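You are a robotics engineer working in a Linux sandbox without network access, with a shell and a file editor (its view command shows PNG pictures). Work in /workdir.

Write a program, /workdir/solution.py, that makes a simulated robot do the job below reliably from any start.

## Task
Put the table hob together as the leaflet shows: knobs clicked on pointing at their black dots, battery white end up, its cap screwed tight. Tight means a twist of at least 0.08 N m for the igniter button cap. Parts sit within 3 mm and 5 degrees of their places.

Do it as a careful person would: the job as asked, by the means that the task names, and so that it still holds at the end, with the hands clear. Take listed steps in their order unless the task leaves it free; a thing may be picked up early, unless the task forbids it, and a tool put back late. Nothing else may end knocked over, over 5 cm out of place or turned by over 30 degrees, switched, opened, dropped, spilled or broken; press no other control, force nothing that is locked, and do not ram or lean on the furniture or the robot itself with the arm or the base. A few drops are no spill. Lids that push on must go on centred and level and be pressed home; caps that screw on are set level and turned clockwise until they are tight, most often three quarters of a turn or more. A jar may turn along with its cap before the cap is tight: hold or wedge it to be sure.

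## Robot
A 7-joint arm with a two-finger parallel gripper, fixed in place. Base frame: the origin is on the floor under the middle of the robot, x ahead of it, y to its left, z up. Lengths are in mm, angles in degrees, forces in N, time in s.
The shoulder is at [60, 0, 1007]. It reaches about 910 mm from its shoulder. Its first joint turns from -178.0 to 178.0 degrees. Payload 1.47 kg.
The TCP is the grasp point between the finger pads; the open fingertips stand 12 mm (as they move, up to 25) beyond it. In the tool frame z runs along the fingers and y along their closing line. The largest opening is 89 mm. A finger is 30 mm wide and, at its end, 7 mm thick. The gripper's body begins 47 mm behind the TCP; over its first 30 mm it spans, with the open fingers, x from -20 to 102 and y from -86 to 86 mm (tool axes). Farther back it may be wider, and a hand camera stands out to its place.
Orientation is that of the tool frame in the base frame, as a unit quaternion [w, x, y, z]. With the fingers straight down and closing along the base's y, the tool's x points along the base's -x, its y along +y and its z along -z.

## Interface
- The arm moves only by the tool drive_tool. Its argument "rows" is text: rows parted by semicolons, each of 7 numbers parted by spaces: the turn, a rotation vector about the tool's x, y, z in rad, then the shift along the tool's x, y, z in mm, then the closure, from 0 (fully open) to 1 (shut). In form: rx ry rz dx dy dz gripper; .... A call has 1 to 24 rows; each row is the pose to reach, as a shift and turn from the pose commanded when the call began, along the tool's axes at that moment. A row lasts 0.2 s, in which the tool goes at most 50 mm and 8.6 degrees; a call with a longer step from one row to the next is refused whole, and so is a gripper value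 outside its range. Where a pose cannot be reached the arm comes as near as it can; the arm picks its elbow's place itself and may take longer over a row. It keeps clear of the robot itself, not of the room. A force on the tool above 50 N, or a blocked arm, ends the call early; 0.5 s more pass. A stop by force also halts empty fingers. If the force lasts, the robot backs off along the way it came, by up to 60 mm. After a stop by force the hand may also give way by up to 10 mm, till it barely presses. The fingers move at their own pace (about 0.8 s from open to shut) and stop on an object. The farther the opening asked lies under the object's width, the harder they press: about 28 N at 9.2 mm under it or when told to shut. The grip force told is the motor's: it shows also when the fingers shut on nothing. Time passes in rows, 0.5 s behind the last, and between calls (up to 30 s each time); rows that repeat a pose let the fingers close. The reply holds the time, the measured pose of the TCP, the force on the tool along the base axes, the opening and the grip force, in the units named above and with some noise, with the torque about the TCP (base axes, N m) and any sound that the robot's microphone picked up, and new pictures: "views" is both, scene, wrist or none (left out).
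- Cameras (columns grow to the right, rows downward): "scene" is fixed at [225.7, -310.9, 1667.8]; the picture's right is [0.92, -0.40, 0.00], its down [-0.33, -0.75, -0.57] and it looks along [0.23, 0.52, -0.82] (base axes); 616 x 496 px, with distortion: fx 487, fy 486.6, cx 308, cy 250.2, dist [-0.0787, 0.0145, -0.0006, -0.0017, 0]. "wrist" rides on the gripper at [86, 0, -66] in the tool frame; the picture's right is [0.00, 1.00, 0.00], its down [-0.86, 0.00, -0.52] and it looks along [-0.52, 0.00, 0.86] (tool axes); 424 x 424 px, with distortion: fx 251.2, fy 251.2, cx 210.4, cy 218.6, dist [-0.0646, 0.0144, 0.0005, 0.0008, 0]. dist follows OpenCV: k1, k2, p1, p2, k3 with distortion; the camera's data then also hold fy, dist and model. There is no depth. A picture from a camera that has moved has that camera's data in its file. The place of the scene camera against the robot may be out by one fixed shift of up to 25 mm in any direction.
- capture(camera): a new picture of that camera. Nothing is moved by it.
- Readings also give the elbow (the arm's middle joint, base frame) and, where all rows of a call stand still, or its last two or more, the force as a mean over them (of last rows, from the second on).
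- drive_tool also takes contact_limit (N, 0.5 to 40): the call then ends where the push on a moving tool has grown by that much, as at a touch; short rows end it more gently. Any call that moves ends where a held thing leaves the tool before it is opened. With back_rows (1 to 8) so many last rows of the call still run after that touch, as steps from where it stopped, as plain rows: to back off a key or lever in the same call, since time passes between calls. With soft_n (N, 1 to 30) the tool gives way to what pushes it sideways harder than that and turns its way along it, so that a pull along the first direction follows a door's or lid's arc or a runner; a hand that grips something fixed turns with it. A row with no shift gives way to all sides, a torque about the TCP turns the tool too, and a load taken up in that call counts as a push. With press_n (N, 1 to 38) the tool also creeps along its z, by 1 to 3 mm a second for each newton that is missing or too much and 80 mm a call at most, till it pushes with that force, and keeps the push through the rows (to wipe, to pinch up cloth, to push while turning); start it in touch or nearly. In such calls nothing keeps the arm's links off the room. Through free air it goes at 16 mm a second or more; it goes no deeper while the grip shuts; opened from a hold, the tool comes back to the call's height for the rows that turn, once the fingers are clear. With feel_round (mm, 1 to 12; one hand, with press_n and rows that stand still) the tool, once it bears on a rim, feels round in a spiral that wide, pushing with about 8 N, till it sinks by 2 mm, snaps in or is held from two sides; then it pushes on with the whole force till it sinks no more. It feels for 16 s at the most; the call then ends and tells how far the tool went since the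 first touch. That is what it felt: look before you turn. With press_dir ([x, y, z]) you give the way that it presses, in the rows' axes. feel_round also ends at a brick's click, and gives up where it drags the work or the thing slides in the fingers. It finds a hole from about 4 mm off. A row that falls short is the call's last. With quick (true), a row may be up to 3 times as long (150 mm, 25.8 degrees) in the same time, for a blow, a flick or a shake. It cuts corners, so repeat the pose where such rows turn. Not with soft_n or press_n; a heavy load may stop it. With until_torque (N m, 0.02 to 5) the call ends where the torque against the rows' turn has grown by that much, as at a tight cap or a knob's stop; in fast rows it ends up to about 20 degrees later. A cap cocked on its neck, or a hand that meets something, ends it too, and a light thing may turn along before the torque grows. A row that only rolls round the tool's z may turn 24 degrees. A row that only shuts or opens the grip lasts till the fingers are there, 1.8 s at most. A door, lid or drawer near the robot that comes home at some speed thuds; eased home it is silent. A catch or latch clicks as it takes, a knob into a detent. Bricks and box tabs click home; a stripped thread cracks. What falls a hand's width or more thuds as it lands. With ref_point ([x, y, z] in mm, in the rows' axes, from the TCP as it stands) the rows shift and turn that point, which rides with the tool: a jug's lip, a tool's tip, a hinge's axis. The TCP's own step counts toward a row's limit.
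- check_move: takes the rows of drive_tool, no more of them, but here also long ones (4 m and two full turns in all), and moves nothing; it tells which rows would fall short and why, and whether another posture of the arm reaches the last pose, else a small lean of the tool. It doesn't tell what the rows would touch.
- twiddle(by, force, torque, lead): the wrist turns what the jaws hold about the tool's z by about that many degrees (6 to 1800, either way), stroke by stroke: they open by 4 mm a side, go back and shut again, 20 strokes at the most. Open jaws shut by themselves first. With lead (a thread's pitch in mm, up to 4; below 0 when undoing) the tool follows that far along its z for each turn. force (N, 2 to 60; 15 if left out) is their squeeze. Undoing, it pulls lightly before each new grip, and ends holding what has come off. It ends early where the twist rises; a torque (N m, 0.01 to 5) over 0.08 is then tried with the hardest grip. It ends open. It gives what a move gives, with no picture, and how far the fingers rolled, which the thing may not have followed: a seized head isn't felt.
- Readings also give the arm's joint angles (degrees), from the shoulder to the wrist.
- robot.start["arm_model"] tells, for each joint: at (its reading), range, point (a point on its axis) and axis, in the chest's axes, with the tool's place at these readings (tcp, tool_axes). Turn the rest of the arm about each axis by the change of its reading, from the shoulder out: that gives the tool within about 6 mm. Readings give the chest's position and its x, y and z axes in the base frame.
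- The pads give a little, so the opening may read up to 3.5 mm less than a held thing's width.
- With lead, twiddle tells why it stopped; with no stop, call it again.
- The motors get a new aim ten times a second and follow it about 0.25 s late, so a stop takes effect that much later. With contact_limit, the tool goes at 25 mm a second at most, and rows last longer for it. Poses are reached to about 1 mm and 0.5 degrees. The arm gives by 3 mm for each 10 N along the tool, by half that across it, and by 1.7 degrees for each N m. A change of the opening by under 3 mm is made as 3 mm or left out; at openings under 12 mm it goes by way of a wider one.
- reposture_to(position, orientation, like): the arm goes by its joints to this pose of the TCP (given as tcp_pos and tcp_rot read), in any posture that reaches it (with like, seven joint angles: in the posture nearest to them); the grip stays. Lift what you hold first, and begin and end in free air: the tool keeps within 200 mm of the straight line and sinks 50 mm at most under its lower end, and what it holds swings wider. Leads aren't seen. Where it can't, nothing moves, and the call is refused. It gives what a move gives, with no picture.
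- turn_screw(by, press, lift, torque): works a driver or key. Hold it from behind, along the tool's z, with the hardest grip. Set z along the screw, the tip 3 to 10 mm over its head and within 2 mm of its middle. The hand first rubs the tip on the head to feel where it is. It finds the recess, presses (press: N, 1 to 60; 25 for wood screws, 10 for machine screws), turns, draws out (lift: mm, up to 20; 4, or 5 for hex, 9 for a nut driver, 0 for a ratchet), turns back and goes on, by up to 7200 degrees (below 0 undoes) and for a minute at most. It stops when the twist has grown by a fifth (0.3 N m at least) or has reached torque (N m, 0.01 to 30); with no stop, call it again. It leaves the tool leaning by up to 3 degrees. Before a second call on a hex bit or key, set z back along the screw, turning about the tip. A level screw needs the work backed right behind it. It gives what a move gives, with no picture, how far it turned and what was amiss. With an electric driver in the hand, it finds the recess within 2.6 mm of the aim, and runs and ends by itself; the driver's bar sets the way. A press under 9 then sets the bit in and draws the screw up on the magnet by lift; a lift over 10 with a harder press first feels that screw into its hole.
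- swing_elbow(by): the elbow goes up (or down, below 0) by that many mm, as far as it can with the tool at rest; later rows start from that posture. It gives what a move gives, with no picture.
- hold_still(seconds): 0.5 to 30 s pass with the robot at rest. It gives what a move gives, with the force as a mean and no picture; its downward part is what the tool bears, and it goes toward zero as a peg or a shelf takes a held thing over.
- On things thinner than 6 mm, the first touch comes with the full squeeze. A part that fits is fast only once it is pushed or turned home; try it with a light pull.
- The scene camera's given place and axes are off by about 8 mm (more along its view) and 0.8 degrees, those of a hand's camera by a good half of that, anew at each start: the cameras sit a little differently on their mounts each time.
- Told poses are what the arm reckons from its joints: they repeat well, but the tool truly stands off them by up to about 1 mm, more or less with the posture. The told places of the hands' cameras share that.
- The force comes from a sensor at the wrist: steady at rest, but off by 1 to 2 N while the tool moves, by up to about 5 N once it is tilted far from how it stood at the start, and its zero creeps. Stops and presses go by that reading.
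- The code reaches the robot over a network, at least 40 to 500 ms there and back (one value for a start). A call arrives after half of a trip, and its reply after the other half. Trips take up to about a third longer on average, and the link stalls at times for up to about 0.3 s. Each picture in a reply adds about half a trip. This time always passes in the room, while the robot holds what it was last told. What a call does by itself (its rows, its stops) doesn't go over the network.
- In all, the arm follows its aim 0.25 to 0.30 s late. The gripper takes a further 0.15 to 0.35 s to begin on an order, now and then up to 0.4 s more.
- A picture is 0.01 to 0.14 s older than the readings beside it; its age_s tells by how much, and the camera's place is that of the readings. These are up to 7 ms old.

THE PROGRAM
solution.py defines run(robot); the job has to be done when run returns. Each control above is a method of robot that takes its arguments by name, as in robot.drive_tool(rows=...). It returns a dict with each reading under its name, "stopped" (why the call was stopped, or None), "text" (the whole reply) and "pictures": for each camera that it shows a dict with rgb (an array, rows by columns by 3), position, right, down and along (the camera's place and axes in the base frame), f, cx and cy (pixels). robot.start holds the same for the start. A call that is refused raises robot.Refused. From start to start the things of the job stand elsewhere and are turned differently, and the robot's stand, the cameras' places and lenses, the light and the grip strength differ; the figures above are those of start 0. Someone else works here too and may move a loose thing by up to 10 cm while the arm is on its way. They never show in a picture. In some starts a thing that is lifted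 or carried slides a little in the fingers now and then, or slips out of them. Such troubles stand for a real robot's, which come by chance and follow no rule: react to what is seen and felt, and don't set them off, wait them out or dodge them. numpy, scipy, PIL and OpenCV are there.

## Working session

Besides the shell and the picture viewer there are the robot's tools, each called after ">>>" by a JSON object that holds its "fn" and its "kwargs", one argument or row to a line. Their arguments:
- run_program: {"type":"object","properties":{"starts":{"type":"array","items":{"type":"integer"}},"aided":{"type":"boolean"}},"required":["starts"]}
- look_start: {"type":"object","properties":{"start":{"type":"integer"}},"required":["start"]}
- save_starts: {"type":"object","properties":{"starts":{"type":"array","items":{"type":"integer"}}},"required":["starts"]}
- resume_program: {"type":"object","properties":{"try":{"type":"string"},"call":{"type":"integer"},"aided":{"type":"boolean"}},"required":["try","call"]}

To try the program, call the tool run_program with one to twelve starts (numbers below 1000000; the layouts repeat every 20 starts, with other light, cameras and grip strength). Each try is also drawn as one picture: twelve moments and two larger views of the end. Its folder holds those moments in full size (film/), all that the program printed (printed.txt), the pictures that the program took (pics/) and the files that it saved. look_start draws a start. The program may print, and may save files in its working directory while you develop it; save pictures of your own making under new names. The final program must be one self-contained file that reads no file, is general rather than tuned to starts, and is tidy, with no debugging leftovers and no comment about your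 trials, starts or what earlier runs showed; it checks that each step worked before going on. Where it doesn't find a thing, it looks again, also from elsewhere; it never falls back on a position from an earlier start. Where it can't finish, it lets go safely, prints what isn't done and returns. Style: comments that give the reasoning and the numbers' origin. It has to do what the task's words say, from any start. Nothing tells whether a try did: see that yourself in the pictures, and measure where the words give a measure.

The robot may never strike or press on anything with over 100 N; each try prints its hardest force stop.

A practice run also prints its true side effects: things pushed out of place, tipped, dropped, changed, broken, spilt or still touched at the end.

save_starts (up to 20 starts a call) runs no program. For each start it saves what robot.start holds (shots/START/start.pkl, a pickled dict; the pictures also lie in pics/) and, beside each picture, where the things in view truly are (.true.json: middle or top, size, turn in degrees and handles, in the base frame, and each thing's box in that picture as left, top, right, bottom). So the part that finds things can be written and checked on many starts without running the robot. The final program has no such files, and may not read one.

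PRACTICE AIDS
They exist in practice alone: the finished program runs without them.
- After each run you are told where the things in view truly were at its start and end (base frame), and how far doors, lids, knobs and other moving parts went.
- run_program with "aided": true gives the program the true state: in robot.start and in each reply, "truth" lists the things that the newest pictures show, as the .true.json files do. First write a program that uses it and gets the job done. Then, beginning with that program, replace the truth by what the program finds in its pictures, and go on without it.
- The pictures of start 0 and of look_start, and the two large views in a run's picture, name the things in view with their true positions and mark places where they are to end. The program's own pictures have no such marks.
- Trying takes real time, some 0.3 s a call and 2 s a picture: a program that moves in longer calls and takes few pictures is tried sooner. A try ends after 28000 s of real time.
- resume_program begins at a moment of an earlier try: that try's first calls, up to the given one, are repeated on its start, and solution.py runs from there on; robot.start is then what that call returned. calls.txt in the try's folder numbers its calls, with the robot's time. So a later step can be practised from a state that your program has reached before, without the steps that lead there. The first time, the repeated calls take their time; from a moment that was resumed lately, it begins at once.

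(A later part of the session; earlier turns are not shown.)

```bash
cd /workdir; ls; ls src runs; wc -l src/*; cat src/a_geo.py src/b_model.py
```

```text
base.py
lib.py
meas.py
mont.py
par_hob.pkl
par_hob2.pkl
par_hob3.pkl
pics
runs
shots
show.py
solution.py
src
start0
t1.py
t10.py
t2.py
t3.py
t4.py
t5.py
t6.py
t7.py
t8.py
t9.py
v
runs:
002_start1
003_start4
004_start4
005_start4
006_start4
007_start17
008_start17

src:
a_geo.py
b_model.py
c_view.py
d_arm.py
e_hob.py
x_survey.py
  183 src/a_geo.py
  155 src/b_model.py
  177 src/c_view.py
  143 src/d_arm.py
  102 src/e_hob.py
   24 src/x_survey.py
  784 total
import cv2
import numpy as np
from scipy import ndimage
from scipy.spatial.transform import Rotation

# ---------------------------------------------------------------------------------------------
# Poses: 4 x 4 matrices, mm and degrees
# ---------------------------------------------------------------------------------------------

UP = np.array([0.0, 0.0, 1.0])
FINGERS_DOWN = np.diag([-1.0, 1.0, -1.0, 1.0])


def pose(position=(0, 0, 0), turn=(0, 0, 0)):
    """A pose from a position and a rotation vector in degrees."""
    result = np.eye(4)
    result[:3, :3] = Rotation.from_rotvec(turn, degrees=True).as_matrix()
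    result[:3, 3] = position
    return result


def upright(x=0.0, y=0.0, z=0.0, yaw=0.0):
    return pose((x, y, z), (0, 0, yaw))


def tool_pose(position, yaw, pitch=0.0, roll=0.0):
    """Fingers down. At yaw 0 the hand camera looks along +x; pitch raises its view."""
    return (upright(*position, yaw) @ pose(turn=(0, -pitch, 0)) @ pose(turn=(roll, 0, 0))
            @ FINGERS_DOWN)


def inverse(frame):
    return np.linalg.inv(frame)


def carry(frame, points):
    return np.asarray(points, float) @ frame[:3, :3].T + frame[:3, 3]


def shifted(frame, shift):
    return pose(shift) @ frame


def raised(frame, height):
    return shifted(frame, (0, 0, height))


def nudged(frame, step):
    """Shift a frame by step[:3] and turn it about its origin by step[3:], along the base axes."""
    result = pose(turn=step[3:]) @ frame
    result[:3, 3] = frame[:3, 3] + step[:3]
    return result


def difference(start, goal):
    """The step that nudges start onto goal."""
    turn = Rotation.from_matrix(goal[:3, :3] @ start[:3, :3].T).as_rotvec(degrees=True)
    return np.r_[goal[:3, 3] - start[:3, 3], turn]


def yaw_of(frame):
    """The turn about the vertical that is left when the frame's lean is taken out."""
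    return np.degrees(np.arctan2(frame[1, 0] - frame[0, 1], frame[0, 0] + frame[1, 1]))


def tilt_of(frame):
    return np.degrees(np.arccos(np.clip(frame[2, 2], -1, 1)))


def levelled(frame):
    return upright(*frame[:3, 3], yaw_of(frame))


def wrapped(angle, period=360.0):
    return (angle + period / 2) % period - period / 2


def apart(a, b):
    """The horizontal distance between two poses."""
    return float(np.hypot(*(a[:2, 3] - b[:2, 3])))


# ---------------------------------------------------------------------------------------------
# Shapes: edges to look for, and solids that hide things and must be kept clear of
# ---------------------------------------------------------------------------------------------

def ring(radius, z, side="all", centre=(0, 0), span=(0, 360), spacing=3.0):
    """Samples of a level circle: rows of point, tangent and a normal that must face the camera.

    Shiny walls mirror their surroundings, so some circles show well on one side only: "far" is
    the half away from the camera, "near" the half towards it.
    """
    count = max(10, int(np.radians(span[1] - span[0]) * radius / spacing))
    angles = np.radians(span[0] + (span[1] - span[0]) * (np.arange(count) + 0.5) / count)
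    out = np.c_[np.cos(angles), np.sin(angles), np.zeros(count)]
    normal = {"all": 0 * out + UP, "far": 0.06 * UP - out, "near": out - 0.2 * UP}[side]
    return np.c_[out * radius + (*centre, z), np.cross(UP, out), normal]


def line(start, end, side="all", spacing=2.0, trim=0.8):
    """Samples of a straight edge; for "far" its face lies to the left of its direction."""
    start, end = np.array(start, float), np.array(end, float)
    length = np.linalg.norm(end - start)
    along = (end - start) / length
    count = max(2, int(length / spacing))
    points = start + np.linspace(trim, length - trim, count)[:, None] * along
    normal = {"all": UP, "far": np.cross(UP, along) + 0.06 * UP, "any": 0 * UP}[side]
    return np.c_[points, np.tile(along, (count, 1)), np.tile(normal, (count, 1))]


def outline(corners, z, side="all", **options):
    """The edges of a level polygon whose corners run anticlockwise."""
    ends = [(*corner, z) for corner in corners]
    return np.vstack([line(a, b, side, **options) for a, b in zip(ends, ends[1:] + ends[:1])])


def rectangle(x0, x1, y0, y1):
    return [(x0, y0), (x1, y0), (x1, y1), (x0, y1)]


def moved_edges(frame, edges):
    turn = frame[:3, :3].T
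    return np.c_[carry(frame, edges[:, :3]), edges[:, 3:6] @ turn, edges[:, 6:] @ turn]


class Solid:
    """A box or a tube about its z axis, given by half its size and the pose of its middle."""

    def __init__(self, frame, half, bore=None):
        self.frame, self.half, self.bore = frame, np.array(half, float), bore

    def moved(self, frame):
        return Solid(frame @ self.frame, self.half, self.bore)

    def distance(self, points):
        """Signed distance from each point, negative inside."""
        local = (points - self.frame[:3, 3]) @ self.frame[:3, :3]
        if self.bore is None:
            over = np.abs(local) - self.half
        else:
            radius = np.hypot(local[..., 0], local[..., 1])
            wall = radius - self.half[0]
            if self.bore:
                wall = np.maximum(wall, self.bore - radius)
            over = np.stack([wall, np.abs(local[..., 2]) - self.half[2]], -1)
        return np.linalg.norm(np.maximum(over, 0), axis=-1) + np.minimum(over.max(-1), 0)

    def skin(self, spacing):
        """Points on the surface."""
        axes = [np.linspace(-h, h, int(2 * h / spacing) + 2) for h in self.half]
        if self.bore is None:
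            grid = np.stack(np.meshgrid(*axes), -1).reshape(-1, 3)
            points = grid[(np.abs(grid) > self.half - 1e-6).any(1)]
        else:
            points = np.vstack([ring(self.half[0], z, spacing=spacing)[:, :3] for z in axes[2]])
        return carry(self.frame, points)


def box(x, y, z):
    low, high = np.sort([x, y, z]).T
    return Solid(pose((low + high) / 2), (high - low) / 2)


def tube(radius, z, bore=0.0, centre=(0, 0)):
    return Solid(pose((*centre, sum(z) / 2)), (radius, radius, (z[1] - z[0]) / 2), bore)


def moved_solids(frame, solids):
    return [solid.moved(frame) for solid in solids]


def nearby(solids, points, margin):
    """Those solids that can come within the margin of the points."""
    middle = (points.min(0) + points.max(0)) / 2
    reach = np.linalg.norm(points - middle, axis=1).max() + margin
    return [solid for solid in solids if solid.distance(middle) < reach]


def clearance(points, solids, enough=15.0):
    """The least distance from the points to the solids; more than enough is not worked out."""
    return min([enough] + [s.distance(points).min() for s in nearby(solids, points, enough)])


# ---------------------------------------------------------------------------------------------
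# The kit. Sizes were measured by fitting these edges to hand camera pictures from many sides.
# ---------------------------------------------------------------------------------------------

# The hob's frame lies on the table under its middle: x to the cook's right, y to the back.
HOB_HALF = (175.0, 115.0)
HOB_TOP = 62.5
BURNER_TOP = 76.0
PIN_TOP = 87.5
STEM_TOP = 78.0
WELL_TOP = 75.0
LARGE, SMALL = (-90.0, 25.0), (90.0, 25.0)
STEMS = ((-38.0, -80.0), (38.0, -80.0))
WELL = (138.0, -80.0)


def hob_shape():
    """The hob's edges and solids; the dots and flame marks fix which way round it stands."""
    edges = [ring(10.4, 74.5, "far", WELL, spacing=2), ring(8.0, 73.6, "near", WELL, spacing=2)]
    solids = [box((-HOB_HALF[0], HOB_HALF[0]), (-HOB_HALF[1], HOB_HALF[1]), (0, HOB_TOP)),
              tube(10.5, (HOB_TOP, WELL_TOP), 7.5, WELL)]
    for (x, y), radius in ((LARGE, 33.85), (SMALL, 26.75)):
        edges += [ring(radius, 75.9, "all", (x, y)), ring(13.0, 76.4, "near", (x, y))]
        solids += [tube(radius, (HOB_TOP, BURNER_TOP), 12, (x, y)),
                   tube(2.5, (BURNER_TOP, PIN_TOP), 0, (x, y - radius + 3.8))]
    for x, y in STEMS:
        edges += [ring(4.45, 62.6, "all", (x, y + 26.3), spacing=1.5),
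                  ring(5.85, 63.7, "near", (x, y), spacing=2)]
        for dx, dy, half_width, half_height in ((-26.1, 2.0, 3.55, 5.75), (-16.1, -22.2, 2.35, 4)):
            corners = np.array([(-1, -1), (1, -1), (0, 1)]) * (half_width, half_height)
            edges.append(outline(corners + (x + dx, y + dy), 62.6, trim=1.5))
        solids.append(tube(3.0, (HOB_TOP, STEM_TOP), 0, (x, y)))
    return np.vstack(edges), solids


HOB_EDGES, HOB_SOLIDS = hob_shape()


class Kind:
    """One sort of part. Its frame is at the middle of its foot, z up.

    period: the turn after which it looks the same again, 0 for a round part.
    marks: those edges that show its turn.
    """

    def __init__(self, name, radius, height, edges, solids, marks=(), period=0):
        self.name, self.radius, self.height, self.period = name, radius, height, period
        self.edges = np.vstack([*edges, *marks])
        self.is_mark = np.arange(len(self.edges)) >= sum(map(len, edges))
        self.solids = solids


def head_kind(name, radius):
    """A stub, a flange with a notch at -y for the burner's pin, and a slotted crown."""
    crown = radius - 10.3
    edges = [ring(radius, 13.3, span=(-78, 258)), ring(crown, 26.0),
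             ring(crown - 4.7, 26.0, "near"), ring(6.8, 13.3)]
    notch = [line((x, 0.5 - radius, 13.3), (x, 8.5 - radius, 13.3), spacing=1) for x in (-3.7, 3.7)]
    solids = [tube(11, (0, 10), 7), tube(radius, (10, 13), 7), tube(crown, (13, 26), crown - 5.7)]
    return Kind(name, radius, 26, edges, solids, notch, 360)


def cap_kind(name, radius):
    """A plain disc on a spigot that goes into the head's crown."""
    return Kind(name, radius, 13, [ring(radius, 11.0, spacing=2)],
                [tube(radius - 10, (0, 7)), tube(radius, (7, 13))])


def support_kind():
    """A ring with four legs on the diagonals, each carrying an arm that points inward."""
    edges, arms, solids = [], [], [tube(71, (0, 6), 65)]
    for angle in (45, 135, 225, 315):
        span, turn = (angle + 8, angle + 82), upright(yaw=angle)
        edges += [ring(71.0, 6.0, "far", span=span, spacing=4),
                  ring(71.0, 1.5, "near", span=span, spacing=4),
                  ring(65.15, 6.0, "near", span=span, spacing=4),
                  ring(65.15, 1.5, "far", span=span, spacing=4)]
        arms.append(moved_edges(turn, outline(rectangle(27.9, 70.2, -3.15, 3.15), 53.6, "far",
                                              spacing=3, trim=1.5)))
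        solids += [box((28, 70), (-3, 3), (43, 54)).moved(turn),
                   box((63, 71), (-3, 3), (0, 54)).moved(turn)]
    return Kind("pan support", 71, 54, edges, solids, arms, 90)


DISH = Kind("drip dish", 64, 15,
            [ring(34.9, 2.3), ring(63.15, 15.0, "far", spacing=4),
             ring(59.2, 2.0, "far", spacing=5)],
            [tube(61, (0, 2), 35), tube(63.5, (0, 15), 60)])
LARGE_HEAD, SMALL_HEAD = head_kind("large burner head", 36), head_kind("small burner head", 29)
LARGE_CAP, SMALL_CAP = cap_kind("large burner cap", 29), cap_kind("small burner cap", 22)
SUPPORT = support_kind()
# A disc with a bar across it; the white stripe on the bar points along +y.
KNOB = Kind("knob", 19, 23, [ring(19.0, 1.5, "near", spacing=2)],
            [tube(19, (0, 5)), box((-7, 7), (-18, 18), (5, 23))],
            [outline(rectangle(-7.3, 7.3, -17.85, 17.85), 21.7, "far"),
             outline(rectangle(-1.8, 1.8, 2.95, 17.2), 23.4, spacing=1.2)], 360)
# Blue up to 36 mm, white above.
BATTERY = Kind("battery", 7, 50,
               [ring(7.1, 48.8, "far", spacing=1.2), ring(7.1, 36.2, "near", spacing=1.2),
                ring(7.1, 0.9, "near", spacing=1.2)], [tube(7, (0, 49))])
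IGNITER = Kind("igniter button cap", 15, 32,
               [ring(15.0, 25.9, "far", spacing=2), ring(10.1, 30.1, "far", spacing=1.5),
                ring(14.6, 0.7, "near", spacing=2)], [tube(15, (0, 27)), tube(10, (27, 31))])

# ---------------------------------------------------------------------------------------------
# The hand, in the tool frame
# ---------------------------------------------------------------------------------------------

FULL_OPENING = 88.8
# Where the readings put the hand camera. Its true place is measured anew at each start.
CAMERA_TILT = 31.15
CAMERA = pose((86.45, 0, -66.6), (0, -CAMERA_TILT, 0)) @ upright(yaw=90)


def tip_reach(opening):
    """How far the fingertips stand beyond the TCP: a 53 mm link's arc, fitted to touches."""
    return 25.1 - 53 + np.sqrt(53 ** 2 - ((opening - 19) / 2) ** 2)


def hand_solids(opening):
    """Fingers, knuckles, links, body and camera, as measured in pictures of the hand."""
    pad, tip = opening / 2, tip_reach(opening)
    link = 54 + 0.37 * opening
    solids = []
    for side in (-1, 1):
        solids += [box((-15, 15), (side * pad, side * (pad + 7.5)), (tip - 17, tip)),
                   box((-15, 15), (side * pad, side * (pad + 13.5)), (tip - 39, tip - 17)),
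                   box((-17, 17), (side * pad, side * (pad + 20)), (tip - 50, tip - 39)),
                   box((-16, 16), (side * pad, side * (pad + 34)), (tip - 58, tip - 50)),
                   box((-12, 12), (side * pad, side * link), (-90, tip - 56))]
    return solids + [box((-24, 24), (-54, 54), (-85, -46)), box((-38, 38), (-54, 54), (-170, -85)),
                     box((-59, -30), (-21, 21), (-128, -68)), box((38, 76), (-6, 6), (-130, -85)),
                     box((72, 112), (-18, 18), (-108, -52)), tube(42, (-290, -170))]


def hand_points(opening):
    solids = hand_solids(opening)
    return np.vstack([solid.skin(7.5 if solid.frame[2, 3] > -30 else 16) for solid in solids])


def finger_edges():
    """The outline of the fully open fingertips as the hand camera sees it."""
    edges = []
    for side in (-1, 1):
        pad, back = side * FULL_OPENING / 2, side * 52.05
        edges += [line((15, back, -4), (15, back, 9), "any"),
                  line((15, side * 46, 10.55), (15, side * 51, 10.55), "any", spacing=1),
                  line((-11, pad, 10.55), (11, pad, 10.55), "any"),
                  line((-14.55, pad, -22), (-14.55, pad, 8), "any")]
    return np.vstack(edges)


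FINGER_EDGES = finger_edges()
```

```bash
cd /workdir; cat src/c_view.py src/d_arm.py
```

```text
# ---------------------------------------------------------------------------------------------
# Pictures and edge fitting
# ---------------------------------------------------------------------------------------------

def sample(image, pixels, border=0.0):
    """Interpolated image values at an array of pixel positions with at least two axes."""
    grid = pixels.reshape(-1, pixels.shape[-2], 2).astype(np.float32)
    values = cv2.remap(image, grid, None, cv2.INTER_LINEAR, borderValue=border)
    return values.reshape(pixels.shape[:-1] + image.shape[2:])


class View:
    """One picture with its camera; mount is the camera's true pose against the told one."""

    def __init__(self, picture, mount, opening=None):
        self.rgb = cv2.GaussianBlur(picture["rgb"].astype(np.float32), (0, 0), 0.6)
        self.focal = np.array([picture["f"], picture.get("fy", picture["f"])])
        self.centre = np.array([picture["cx"], picture["cy"]])
        self.dist = np.array(picture.get("dist", np.zeros(5)), float)
        self.told = pose(picture["position"])
        axes = np.array([picture["right"], picture["down"], picture["along"]]).T
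        self.told[:3, :3] = Rotation.from_matrix(axes).as_matrix()
        self.camera = self.told @ mount
        self.tool = self.told @ inverse(CAMERA)
        self.mask = self.unmasked(opening)
        # Twice the resolution keeps linear interpolation from pulling edges to pixel centres.
        self.fine = cv2.resize(self.rgb, None, fx=2, fy=2, interpolation=cv2.INTER_CUBIC)
        across, down = (cv2.Sobel(self.rgb, -1, *order) / 8 for order in ((1, 0), (0, 1)))
        self.slopes = np.dstack([(a * b).sum(2) for a, b in
                                 ((across, across), (across, down), (down, down))])
        # Most pixels lie on plain surfaces, so the median slope is the grain's.
        self.grain = max(1.0, np.sqrt(np.median(self.slopes[..., 0] + self.slopes[..., 2])))

    def project(self, points, camera=None):
        camera = self.camera if camera is None else camera
        local = (points - camera[:3, 3]) @ camera[:3, :3]
        depth = np.maximum(local[..., 2], 1e-3)
        x, y = local[..., 0] / depth, local[..., 1] / depth
        k1, k2, p1, p2, k3 = self.dist
        square = np.minimum(x * x + y * y, 3.0)
        gain = 1 + square * (k1 + square * (k2 + square * k3))
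        bent = np.stack([x * gain + 2 * p1 * x * y + p2 * (square + 2 * x * x),
                         y * gain + p1 * (square + 2 * y * y) + 2 * p2 * x * y], -1)
        return bent * self.focal + self.centre

    def on_level(self, pixels, z):
        """Where the rays through these pixels meet the level z."""
        plain = (np.reshape(pixels, (-1, 1, 2)) - self.centre) / self.focal
        plain = cv2.undistortPoints(plain, np.eye(3), self.dist).reshape(-1, 2)
        rays = np.c_[plain, np.ones(len(plain))] @ self.camera[:3, :3].T
        return self.camera[:3, 3] + rays * ((z - self.camera[2, 3]) / rays[:, 2:])

    def unmasked(self, opening):
        """1 for the pixels that the hand does not cover."""
        mask = np.ones(self.rgb.shape[:2], np.uint8)
        for solid in [] if opening is None else hand_solids(opening)[:11]:
            corners = self.project(carry(self.tool, solid.skin(20)))
            hull = cv2.convexHull(np.clip(corners, -2000, 2000).astype(np.int32))
            cv2.fillConvexPoly(mask, hull, 0)
        return cv2.erode(mask, np.ones((5, 5), np.uint8), borderValue=0).astype(np.float32)

    def visible(self, edges, solids=()):
        """Which edge samples face the camera with neither the hand nor a solid in the way."""
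        points = edges[:, :3]
        towards = self.camera[:3, 3] - points
        seen = (towards * edges[:, 6:]).sum(1) >= 0
        seen &= sample(self.mask, self.project(points)[None])[0] > 0.5
        if seen.any() and solids:
            towards = towards[seen] / np.linalg.norm(towards[seen], axis=1)[:, None]
            rays = points[seen, None] + towards[:, None] * np.arange(3, 85, 2.5)[:, None]
            free = np.ones(len(rays), bool)
            for solid in nearby(solids, rays.reshape(-1, 3), 1):
                free &= solid.distance(rays).min(1) > 0.3
            seen[seen] = free
        return seen

    def trace(self, edges):
        """The pixels of edge samples and the unit normals across them."""
        pixels = self.project(edges[..., :3])
        along = self.project(edges[..., :3] + 0.1 * edges[..., 3:6]) - pixels
        along /= np.linalg.norm(along, axis=-1, keepdims=True) + 1e-9
        return pixels, along[..., ::-1] * (-1, 1)

    def contrast(self, pixels, normals):
        """From 0 to 1: how clearly an edge runs through each pixel across its normal."""
        xx, xy, yy = np.moveaxis(sample(self.slopes, pixels), -1, 0)
        nx, ny = normals[..., 0], normals[..., 1]
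        across = xx * nx * nx + 2 * xy * nx * ny + yy * ny * ny
        across = np.maximum(2 * across - xx - yy, 0)
        return np.tanh(np.sqrt(across) / (4 + 3 * self.grain))

    def find_edges(self, pixels, normals, reach):
        """The clearest near edge within reach along each normal: its pixel and a weight."""
        offsets = np.arange(-reach - 1, reach + 1.01, 0.25)
        lines = pixels[:, None] + offsets[:, None] * normals[:, None]
        along = normals[:, None, ::-1] * (-0.7, 0.7)
        profile = sum(sample(self.fine, 2 * (lines + k * along) + 0.5) for k in (-1, 0, 1)) / 3
        slope = np.linalg.norm(profile[:, 4:] - profile[:, :-4], axis=2)
        before, here, after = slope[:, :-2], slope[:, 1:-1], slope[:, 2:]
        offsets = offsets[3:-3]
        merit = here * (here > before) * (here >= after) * np.exp(-0.8 * (offsets / reach) ** 2)
        best = np.arange(len(pixels)), merit.argmax(1)
        bend = np.minimum(before[best] - 2 * here[best] + after[best], -1e-6)
        found = offsets[best[1]] + np.clip(0.125 * (before[best] - after[best]) / bend, -0.2, 0.2)
        weight = np.clip((here[best] - 2 * self.grain) / 8, 0, 1) * (merit[best] > 0)
        return pixels + normals * found[:, None], weight


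def solve(misfit, spread, start, tolerance):
    """Gauss-Newton steps on pixel misfits, with Cauchy weights against stray edges.

    spread is each unknown's expected distance from zero; an unknown with spread 0 stays fixed.
    """
    value, free = np.array(start, float), np.flatnonzero(spread)
    pull = np.diag(1 / np.asarray(spread, float)[free] ** 2)
    for _ in range(3):
        errors = misfit(value)
        slopes = np.array([misfit(value + 0.01 * np.eye(len(value))[k]) - errors for k in free])
        slopes /= 0.01
        weighted = slopes / (1 + (errors / tolerance) ** 2)
        value[free] -= np.linalg.solve(weighted @ slopes.T + pull,
                                       weighted @ errors + pull @ value[free])
    return value


def fit(views, edges, guess, spread, own=(), others=(), reaches=(4, 2.5, 1.5), start=None):
    """Lay a shape's edges on the pictures. Returns its pose and the share of edges found.

    spread says how far it may lie from the guess, along and about the base axes. own and others
    are the solids that may hide edges, in the shape's frame and in the base frame.
    """
    step = np.zeros(6) if start is None else difference(guess, start)
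    frame = nudged(guess, step)
    solids = [*moved_solids(frame, own), *others]
    seen = [(view, edges[view.visible(moved_edges(frame, edges), solids)]) for view in views]
    seen = [(view, part) for view, part in seen if len(part)]
    if sum(len(part) for _, part in seen) < 8:
        return frame, 0.0
    for reach in reaches:
        found = []
        for view, part in seen:
            pixels, normals = view.trace(moved_edges(frame, part))
            found.append((view, part[:, :3], normals, *view.find_edges(pixels, normals, reach)))

        def misfit(trial):
            placed = nudged(guess, trial)
            return np.concatenate([weight * ((view.project(carry(placed, points)) - at) * n).sum(1)
                                   for view, points, n, at, weight in found])

        step = solve(misfit, spread, step, reach / 3)
        frame = nudged(guess, step)
    weights = np.concatenate([entry[-1] for entry in found])
    return frame, float(np.mean((weights > 0.2) & (np.abs(misfit(step)) < 0.9 * weights)))


def search(views, edges, guess, span, step, turns=(0,), own=(), others=()):
    """Try a grid of level shifts and turns; returns the pose whose edges show best."""
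    offsets = np.arange(-span, span + 1e-6, step)
    shifts = np.stack(np.meshgrid(offsets, offsets, [0]), -1).reshape(-1, 3)
    best, best_merit = guess, -1.0
    for turn in turns:
        frame = nudged(guess, (0, 0, 0, 0, 0, turn))
        placed, solids = moved_edges(frame, edges), [*moved_solids(frame, own), *others]
        total, count = np.zeros(len(shifts)), 0
        for view in views:
            part = placed[view.visible(placed, solids)]
            if len(part):
                pixels = view.project(part[:, :3] + shifts[:, None])
                total += view.contrast(pixels, view.trace(part)[1]).sum(1)
                count += len(part)
        # The 5 keeps a pose with hardly any edge in sight from winning by luck.
        merit = total / (count + 5)
        if merit.max() > best_merit:
            best, best_merit = shifted(frame, shifts[merit.argmax()]), merit.max()
    return best, best_merit


# ---------------------------------------------------------------------------------------------
# The arm
# ---------------------------------------------------------------------------------------------

class Trouble(Exception):
    """A step did not go as planned; the message says what was seen or felt."""


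SHOULDER = np.array([60.0, 0.0, 1007.0])
# Elbow up and wrist straight: the posture from which the hand turns farthest both ways.
EASY_POSTURE = (0, 0, 0, 110, 0, 70, 0)


def bearing(frame):
    """The direction from the shoulder to a pose."""
    return np.degrees(np.arctan2(frame[1, 3] - SHOULDER[1], frame[0, 3] - SHOULDER[0]))


def heading(tool):
    return yaw_of(tool @ FINGERS_DOWN)


def wrist_angle(tool):
    """About what the last joint reads at this pose, with the elbow up."""
    return wrapped(bearing(tool) + 180 - heading(tool))


def stretch(tool):
    """The distance from shoulder to wrist. By the arm model the wrist lies 247 mm behind the TCP
    and 76 mm off the tool's axis, and the elbow lets this run from about 135 to 649 mm."""
    axis = tool[:3, 2]
    back = tool[:3, 3] - 247 * axis - SHOULDER
    along = back @ axis
    return np.hypot(along, np.linalg.norm(back - along * axis) - 76)


def in_reach(tool):
    return 160 < stretch(tool) < 632 and abs(wrist_angle(tool)) < 162


class Arm:
    """Absolute moves on top of the robot's relative rows."""

    def __init__(self, robot):
        self.robot = robot
        self.reading = robot.start
        self.aim = self.pose
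        self.closure = 0.0
        self.mount = np.eye(4)

    @property
    def pose(self):
        w, x, y, z = self.reading["tcp_rot"]
        return pose(self.reading["tcp_pos"],
                    Rotation.from_quat([x, y, z, w]).as_rotvec(degrees=True))

    @property
    def opening(self):
        return self.reading["gripper_width"]

    def call(self, control, **arguments):
        """Any control that moves the arm in a way of its own."""
        self.reading = getattr(self.robot, control)(**arguments)
        self.aim = self.pose
        return self.reading

    def rows(self, poses):
        steps = [inverse(self.aim) @ frame for frame in poses]
        return "; ".join(
            " ".join(f"{value:.5f}" for value in
                     (*Rotation.from_matrix(step[:3, :3]).as_rotvec(), *step[:3, 3], self.closure))
            for step in steps)

    def drive(self, poses, **options):
        """One call through these poses; returns why it stopped, or None."""
        self.reading = self.robot.drive_tool(rows=self.rows(poses), **options)
        # Rows count from the commanded pose, which is not told. The joints stick about 0.4 mm
        # off it, so it is reckoned along and only drawn gently towards the readings.
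        error = difference(poses[-1], self.pose)
        lost = self.reading["stopped"] or np.linalg.norm(error[:3]) > 2.0
        self.aim = self.pose if lost else nudged(poses[-1], 0.3 * error)
        return self.reading["stopped"]

    def path(self, goals, stride=40.0, swing=8.0):
        """Poses along straight lines through the goals, turning the way that the wrist allows."""
        poses, start, wrist = [], self.aim, self.reading["joint angles"][6]
        for goal in goals:
            # The wrist's reading tells which way round the short way is.
            wrist += wrapped(wrist_angle(start) - wrist)
            turn = wrapped(heading(goal) - heading(start))
            after = wrist + wrapped(bearing(goal) - bearing(start)) - turn
            if abs(turn) > 25:
                turn += 360 * round(after / 360)
            wrist += wrapped(bearing(goal) - bearing(start)) - turn
            lean = difference(nudged(start, (0, 0, 0, 0, 0, turn)), goal)
            lean[3:] = upright(yaw=-turn)[:3, :3] @ lean[3:]
            size = max(np.linalg.norm(lean[:3]) / stride, np.hypot(turn, np.linalg.norm(lean[3:])) / swing)
            # Long moves start and end with two shorter rows, so that held things are not jerked.
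            paces = [1.0] * max(1, int(np.ceil(size)))
            if size > 2.5:
                paces = [0.3, 0.7] + paces[2:] + [0.7, 0.3]
            for share in np.cumsum(paces) / sum(paces):
                poses.append(nudged(nudged(start, share * lean), (0, 0, 0, 0, 0, share * turn)))
            start = goal
        return poses

    def move(self, *goals, stride=40.0, **options):
        """Move through the goals; returns why it stopped, or None."""
        poses = self.path(goals, stride)
        for first in range(0, len(poses), 24):
            stopped = self.drive(poses[first:first + 24], **options)
            if stopped:
                return stopped
        return None

    def travel(self, *goals):
        """A move through free air, which has to arrive."""
        stopped = self.move(*goals)
        error = difference(self.pose, goals[-1])
        if stopped or np.linalg.norm(error[:3]) > 4 or np.linalg.norm(error[3:]) > 3:
            raise Trouble(stopped or "the arm fell short of its goal")

    def can_follow(self, *goals):
        poses = self.path(goals, stride=150.0, swing=45.0)
        poses = [poses[k] for k in np.unique(np.linspace(0, len(poses) - 1, 24).round().astype(int))]
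        return "would fall short" not in self.robot.check_move(rows=self.rows(poses))

    def ease_posture(self, goal):
        """Go to a pose by the joints, with the elbow up."""
        x, y, z, w = Rotation.from_matrix(goal[:3, :3]).as_quat()
        like = (bearing(goal), *EASY_POSTURE[1:6], wrist_angle(goal))
        self.call("reposture_to", position=goal[:3, 3].tolist(), orientation=[w, x, y, z],
                  like=[float(angle) for angle in like])

    def set_opening(self, opening):
        self.closure = float(np.clip(1 - opening / FULL_OPENING, 0, 1))
        self.drive([self.aim] * 2)

    def look(self):
        picture = self.robot.capture(camera="wrist")["pictures"]["wrist"]
        return View(picture, self.mount, self.opening)
```

```bash
cd /workdir; cat src/e_hob.py src/x_survey.py; cat show.py
```

```text
# ---------------------------------------------------------------------------------------------
# Finding the hob, and the hand camera's true mounting
# ---------------------------------------------------------------------------------------------

# The usual height of a table. It only aims the first picture; the hob's size then tells the rest.
TABLE_GUESS = 740.0


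def enamel_patch(view):
    """The outline, in pixels, of the largest patch of the hob's blue-green, or None."""
    red, green, blue = np.moveaxis(view.rgb, -1, 0)
    # Its green exceeds its red by 8 to 20 % of their sum; white and grey things stay under 4 %.
    teal = ((green - red) / (green + red + 20) > 0.05) & (blue > 0.8 * green) & (blue < 1.25 * green)
    teal = cv2.morphologyEx(teal.astype(np.uint8), cv2.MORPH_OPEN, np.ones((3, 3), np.uint8))
    patches = cv2.findContours(teal, cv2.RETR_EXTERNAL, cv2.CHAIN_APPROX_NONE)[0]
    patch = max(patches, key=cv2.contourArea, default=None)
    return None if patch is None or cv2.contourArea(patch) < 1200 else patch[:, 0].astype(float)


def rough_hob(view, table):
    """The hob's pose from its colour alone, taken to face the robot; None if it is not in view."""
    patch = enamel_patch(view)
    if patch is None:
        return None
    points = view.on_level(patch, table + HOB_TOP)[:, :2].astype(np.float32)
    middle, size, angle = cv2.minAreaRect(points)
    if not (200 < max(size) < 520 and 100 < min(size) < 400):
        return None
    hob = upright(*middle, table, angle + (0 if size[0] > size[1] else 90))
    facing_away = abs(wrapped(yaw_of(hob) + 90 - bearing(hob))) > 90
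    return hob @ upright(yaw=180 * facing_away)


def exact_hob(view, guess):
    """The hob's pose in one picture from above, either way round, and the share of edges found."""
    results = []
    for turn, height in [(t, h) for t in (0, 180) for h in (0, -12, 12, -24, 24, -40, 40)]:
        frame = rough_hob(view, guess[2, 3] + height)
        if frame is None:
            continue
        frame, _ = search([view], HOB_EDGES[::2], frame @ upright(yaw=turn), 16, 2, (-2, 0, 2))
        results.append(fit([view], HOB_EDGES, frame, (20, 20, 20, 0, 0, 5), HOB_SOLIDS))
        if results[-1][1] > 0.7:
            break
    return max(results, key=lambda result: result[1], default=(guess, 0.0))


def calibrate(views, hob, mount):
    """The hob's pose and the camera's mounting that explain all these views together.

    The open fingertips fix the camera's place on the hand, the hob seen from several sides
    fixes its aim. Returns the hob, the mounting and the share of edges found.
    """
    # At first each picture is matched alone, since the told camera may be 20 pixels out.
    hobs, hands = [], []
    for view in views:
        view.camera = view.told @ mount
        frame, _ = search([view], HOB_EDGES[::2], hob, 20, 1.5)
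        hobs.append(fit([view], HOB_EDGES, frame, (10, 10, 10, 1, 1, 1), HOB_SOLIDS))
    used = [(view, frame) for view, (frame, share) in zip(views, hobs) if share > 0.5]
    if len(used) < 3:
        return hob, mount, 0.0
    unknowns = np.r_[difference(np.eye(4), mount), np.zeros(6)]
    spread = (6, 6, 6, 0.6, 0.6, 0.6, 30, 30, 30, 0, 0, 5)
    for round_, reach in enumerate((1.5, 6, 3, 1.5)):
        found = []
        for view, own_frame in used:
            frame = nudged(hob, unknowns[6:]) if round_ else own_frame
            edges = HOB_EDGES[view.visible(moved_edges(frame, HOB_EDGES),
                                           moved_solids(frame, HOB_SOLIDS))]
            targets = [(edges, frame, min(reach, 3), None)]
            if round_:
                targets.append((FINGER_EDGES, view.tool, reach, view.tool))
            for edges, frame, far, fixed in targets:
                pixels, normals = view.trace(moved_edges(frame, edges))
                found.append((view, edges[:, :3], fixed, normals, *view.find_edges(pixels, normals, far)))

        def misfit(trial):
            correction, placed = pose(trial[:3], trial[3:6]), nudged(hob, trial[6:])
            return np.concatenate([
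                weight * ((view.project(carry(placed if fixed is None else fixed, points),
                                        view.told @ correction) - at) * n).sum(1)
                for view, points, fixed, n, at, weight in found])

        for tolerance in (10, 1) if round_ < 2 else (0.5,):
            unknowns = solve(misfit, spread, unknowns, tolerance)
        mount = pose(unknowns[:3], unknowns[3:6])
        for view in views:
            view.camera = view.told @ mount
            view.mask = view.unmasked(FULL_OPENING)
    weights = np.concatenate([entry[-1] for entry in found])
    share = np.mean((weights > 0.2) & (np.abs(misfit(unknowns)) < weights))
    return nudged(hob, unknowns[6:]), mount, float(share)


def camera_over(point, height, yaw, pitch=-CAMERA_TILT):
    """The tool pose that puts the hand camera at a height over a point, by default looking
    straight down."""
    tool = tool_pose((0, 0, 0), yaw, pitch)
    return shifted(tool, np.add(point, (0, 0, height)) - (tool @ CAMERA)[:3, 3])


import pickle
def run(robot):
    arm=Arm(robot); pics=[]
    def look():
        p=robot.capture(camera='wrist')['pictures']['wrist']; pics.append(p); return View(p,arm.mount,arm.opening)
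    hob=rough_hob(View(robot.start['pictures']['scene'],np.eye(4)),TABLE_GUESS)
    print('rough',hob[:3,3].round(),yaw_of(hob))
    def station(x,y,h,yaw,pitch=-CAMERA_TILT):
        t=camera_over(carry(hob,(x,y,0)),h,yaw_of(hob)+90+yaw,pitch)
        for _ in range(30):
            if stretch(t)<625: break
            b=np.radians(bearing(t)); t=shifted(t,(-10*np.cos(b),-10*np.sin(b),0))
        print('   ',t[:3,3].round(),round(stretch(t)),round(wrist_angle(t)))
        return t
    t=station(0,10,420,180)
    arm.travel(t); print(arm.reading['joint angles'],arm.reading['time_s'])
    if abs(arm.reading['joint angles'][2])>30: arm.ease_posture(t); print('eased',arm.reading['joint angles'],arm.reading['time_s'])
    views=[look()]
    hob,share=exact_hob(views[0],hob); print('first',hob[:3,3].round(1),yaw_of(hob),share)
    for s in [(-200,10,340,240),(-200,-150,340,270),(0,-130,260,180),(220,-150,340,90),(260,10,340,110),(60,-40,220,90),(-60,-40,220,270)]:
        arm.travel(station(*s)); views.append(look()); print(s,arm.reading['joint angles'],arm.reading['time_s'])
    hob,arm.mount,share=calibrate(views,hob,arm.mount)
    print('RESULT',hob[:3,3].round(1),round(yaw_of(hob),2),difference(np.eye(4),arm.mount).round(2),round(share,2))
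    pickle.dump(pics,open('survey.pkl','wb'))
import sys,pickle,cv2,numpy as np
# show.py out cols scale files...
out,cols,sc=sys.argv[1],int(sys.argv[2]),float(sys.argv[3])
ims=[]
for f in sys.argv[4:]:
    crop=None
    if ':' in f: f,c=f.split(':'); crop=list(map(int,c.split(',')))
    im=pickle.load(open(f,'rb'))['pic']['rgb'][:,:,::-1] if f.endswith('pkl') else cv2.imread(f)
    if crop: im=im[crop[1]:crop[3],crop[0]:crop[2]]
    im=cv2.resize(np.ascontiguousarray(im),None,fx=sc,fy=sc,interpolation=cv2.INTER_CUBIC)
    cv2.putText(im,f.split('/')[-1][:-4],(4,14),0,0.5,(0,0,255),1)
    ims.append(im)
h=max(i.shape[0] for i in ims); w=max(i.shape[1] for i in ims)
ims=[cv2.copyMakeBorder(i,0,h-i.shape[0],0,w-i.shape[1],0) for i in ims]
while len(ims)%cols: ims.append(np.zeros_like(ims[0]))
cv2.imwrite('v/'+out+'.png',np.vstack([np.hstack(ims[i:i+cols]) for i in range(0,len(ims),cols)]))
```

```bash
cd /workdir; cat src/[a-e]_*.py > lib.py; cat lib.py src/x_survey.py > solution.py
```

```text
(no output)
```

>>> {"fn": "run_program", "kwargs": {
  "starts": [0,16]
}}

```text
start 0: the program ran to its end; ended at 29 s after 18 calls; force stops 0; side effects: none; picture: runs/009_start0/film.png
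truly, at the start (base frame, mm): drip dish middle [425.0, 530.0, 747.0], turned 80.0 degrees; large burner head middle [419.0, 379.0, 753.0], turned -121.0 degrees; large burner cap middle [433.0, 239.0, 747.0], turned -177.0 degrees; pan support middle [620.0, 514.0, 767.0], turned 121.0 degrees; drip dish middle [455.0, -71.0, 747.0], turned -173.0 degrees; small burner head middle [439.0, 57.0, 753.0], turned 10.0 degrees; small burner cap middle [434.0, 137.0, 747.0], turned -143.0 degrees; pan support middle [657.0, -91.0, 767.0], turned -172.0 degrees; battery middle [375.0, 241.0, 765.0], turned -175.0 degrees; hob knob middle [327.0, 312.0, 752.0], turned 118.0 degrees; hob knob middle [336.0, -87.0, 752.0], turned 171.0 degrees; igniter button cap middle [367.0, 79.0, 756.0], turned -72.0 degrees
truly, at the end (base frame, mm): large burner head middle [419.0, 379.0, 753.0], turned -121.0 degrees; large burner cap middle [433.0, 239.0, 747.0], turned -177.0 degrees; pan support middle [620.0, 514.0, 767.0], turned 121.0 degrees; drip dish middle [455.0, -71.0, 747.0], turned -173.0 degrees; small burner head middle [439.0, 57.0, 753.0], turned 10.0 degrees; small burner cap middle [434.0, 137.0, 747.0], turned -143.0 degrees; pan support middle [657.0, -91.0, 767.0], turned -172.0 degrees; battery middle [375.0, 241.0, 765.0], turned -175.0 degrees; hob knob middle [327.0, 312.0, 752.0], turned 118.0 degrees; hob knob middle [336.0, -87.0, 752.0], turned 171.0 degrees; igniter button cap middle [367.0, 79.0, 756.0], turned -72.0 degrees; table hob middle [605.0, 200.0, 784.0], turned -90.0 degrees; leaflet middle [862.0, 214.0, 873.0], turned -88.0 degrees
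rough [606. 190. 740.] -89.74974477291107
    [ 577.  190. 1058.] 430 20
[29.5, -6.1, -5.9, 119.8, -20.3, 38.9, 36.1] 6.2
first [604.5 200.2 737.2] -90.11960277502035 0.8264462809917356
    [595. 366. 975.] 490 -26
(-200, 10, 340, 240) [27.7, 17.3, 4.2, 104.1, 23.9, 33.3, -45.7] 9.0
    [455. 361. 975.] 417 -47
(-200, -150, 340, 270) [23.1, 1.2, 11.5, 121.6, 37.3, 44.6, -79.6] 11.0
    [435. 201. 895.] 259 28
(0, -130, 260, 180) [-18.8, -23.7, 54.8, 156.9, 3.2, 11.8, 35.1] 14.5
    [454.  20. 975.] 394 93
(220, -150, 340, 90) [-65.2, -39.0, 72.3, 128.5, 6.0, 66.8, 89.6] 18.0
    [600. -23. 975.] 464 68
(260, 10, 340, 110) [-102.5, -30.2, 100.3, 112.2, 0.3, 51.4, 72.2] 19.9
    [564. 180. 855.] 524 110
(60, -40, 220, 90) [-102.4, -51.6, 117.0, 95.1, 16.2, 70.1, 104.2] 22.2
    [565. 221. 855.] 440 -66
(-60, -40, 220, 270) [-139.5, -22.7, 151.0, 113.7, 55.1, 52.8, -113.2] 28.6
RESULT [606.8 199.5 740.8] -90.2 [-1.46 -0.44 -3.54  0.31  0.36 -0.  ] 0.88

start 16: the program ran to its end; ended at 32 s after 19 calls; force stops 0; side effects: none; picture: runs/009_start16/film.png
truly, at the start (base frame, mm): drip dish middle [678.0, -59.0, 747.0], turned 134.0 degrees; large burner head middle [536.0, -136.0, 753.0], turned -152.0 degrees; large burner cap middle [450.0, -184.0, 747.0], turned 134.0 degrees; pan support middle [862.0, -221.0, 767.0], turned -167.0 degrees; drip dish middle [255.0, -439.0, 747.0], turned 126.0 degrees; small burner head middle [328.0, -323.0, 753.0], turned -97.0 degrees; small burner cap middle [393.0, -249.0, 747.0], turned 147.0 degrees; pan support middle [376.0, -564.0, 767.0], turned -136.0 degrees; battery middle [433.0, -117.0, 765.0], turned -121.0 degrees; hob knob middle [505.0, -71.0, 752.0], turned -100.0 degrees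; hob knob middle [206.0, -321.0, 752.0], turned 146.0 degrees; igniter button cap middle [310.0, -209.0, 756.0], turned 55.0 degrees
truly, at the end (base frame, mm): drip dish middle [678.0, -59.0, 747.0], turned 134.0 degrees; large burner head middle [536.0, -136.0, 753.0], turned -152.0 degrees; large burner cap middle [450.0, -184.0, 747.0], turned 134.0 degrees; pan support middle [862.0, -221.0, 767.0], turned -167.0 degrees; drip dish middle [255.0, -439.0, 747.0], turned 126.0 degrees; small burner head middle [328.0, -323.0, 753.0], turned -97.0 degrees; small burner cap middle [393.0, -249.0, 747.0], turned 147.0 degrees; pan support middle [376.0, -564.0, 767.0], turned -136.0 degrees; battery middle [433.0, -117.0, 765.0], turned -121.0 degrees; hob knob middle [505.0, -71.0, 752.0], turned -100.0 degrees; hob knob middle [206.0, -321.0, 752.0], turned 146.0 degrees; igniter button cap middle [310.0, -209.0, 756.0], turned 55.0 degrees; table hob middle [569.0, -357.0, 784.0], turned -135.0 degrees; leaflet middle [696.0, -584.0, 873.0], turned -141.0 degrees
rough [ 573. -366.  740.] -134.0504837036133
    [ 552. -345. 1058.] 467 9
[29.3, 5.3, -64.7, 111.3, -1.0, 35.6, 10.6] 7.7
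eased [-30.0, 2.5, -3.8, 110.9, -9.1, 36.4, 16.4] 9.8
first [ 568.5 -355.8  743.5] -134.6373777495027 0.9083333333333333
    [ 678. -231.  982.] 516 -36
(-200, 10, 340, 240) [-37.8, 21.2, 14.7, 97.4, 23.0, 39.9, -55.7] 12.5
    [ 574. -136.  982.] 442 -60
(-200, -150, 340, 270) [-45.0, 4.2, 20.4, 116.0, 35.4, 53.8, -89.7] 14.4
    [ 448. -237.  902.] 274 13
(0, -130, 260, 180) [-78.2, -15.7, 52.3, 153.4, 16.4, 7.1, 5.2] 17.9
    [ 335. -379.  982.] 431 81
(220, -150, 340, 90) [-137.7, -42.9, 82.4, 119.9, 13.7, 60.5, 73.0] 21.5
    [ 409. -512.  982.] 519 59
(260, 10, 340, 110) [-172.6, -42.0, 108.3, 96.2, 15.9, 52.2, 53.7] 23.4
    [ 526. -342.  862.] 540 98
(60, -40, 220, 90) [-158.9, -58.6, 112.5, 89.7, 23.0, 67.6, 90.3] 25.7
    [ 554. -313.  862.] 500 -78
(-60, -40, 220, 270) [-175.1, -48.8, 114.8, 97.0, 75.2, 83.8, -126.2] 32.1
RESULT [ 569.3 -358.   740.3] -134.95 [ 0.74 -1.57  2.71  0.09  0.05  0.38] 0.96
```

```bash
cd /workdir; ls runs/009_start0 runs/009_start0/pics; python show.py a 4 1 runs/009_start0/pics/00[1-8]_wrist.png
```

```text
runs/009_start0:
calls.txt
film
film.png
pics
printed.txt
solution.py
survey.pkl

runs/009_start0/pics:
000_scene.json
000_scene.png
000_wrist.json
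000_wrist.png
004_wrist.json
004_wrist.png
006_wrist.json
006_wrist.png
009_wrist.json
009_wrist.png
011_wrist.json
011_wrist.png
014_wrist.json
014_wrist.png
016_wrist.json
016_wrist.png
018_wrist.json
018_wrist.png
022_wrist.json
022_wrist.png
```

View /workdir/v/a.png

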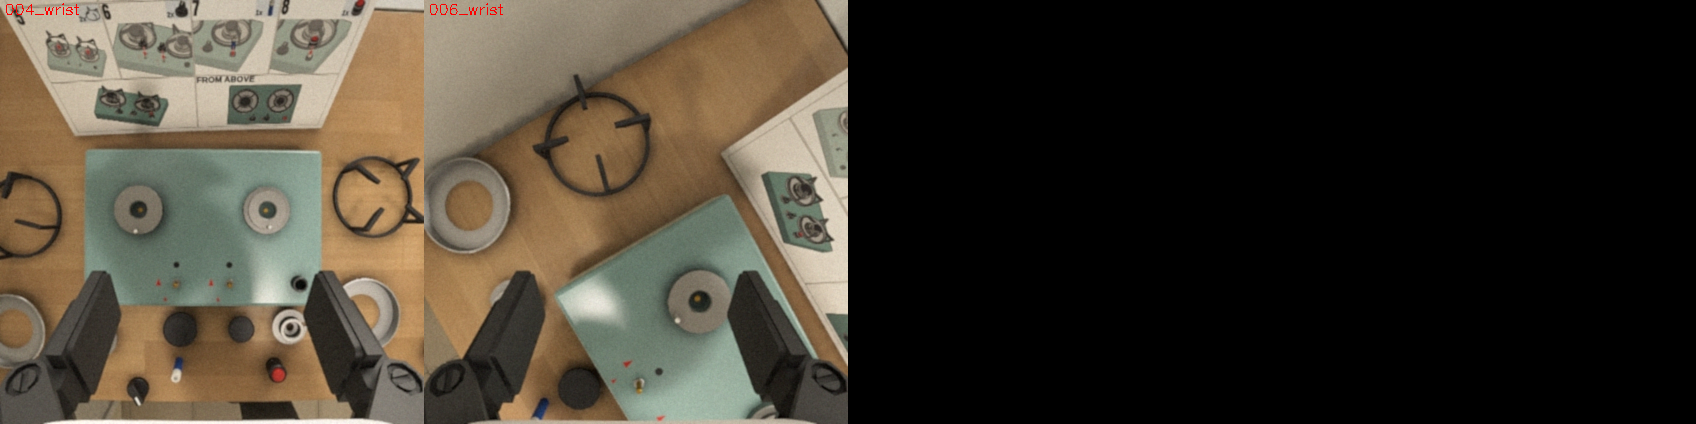

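```bash
cd /workdir; python show.py a 4 1 $(ls runs/009_start0/pics/*_wrist.png | tail -8)
```

```text
(no output)
```

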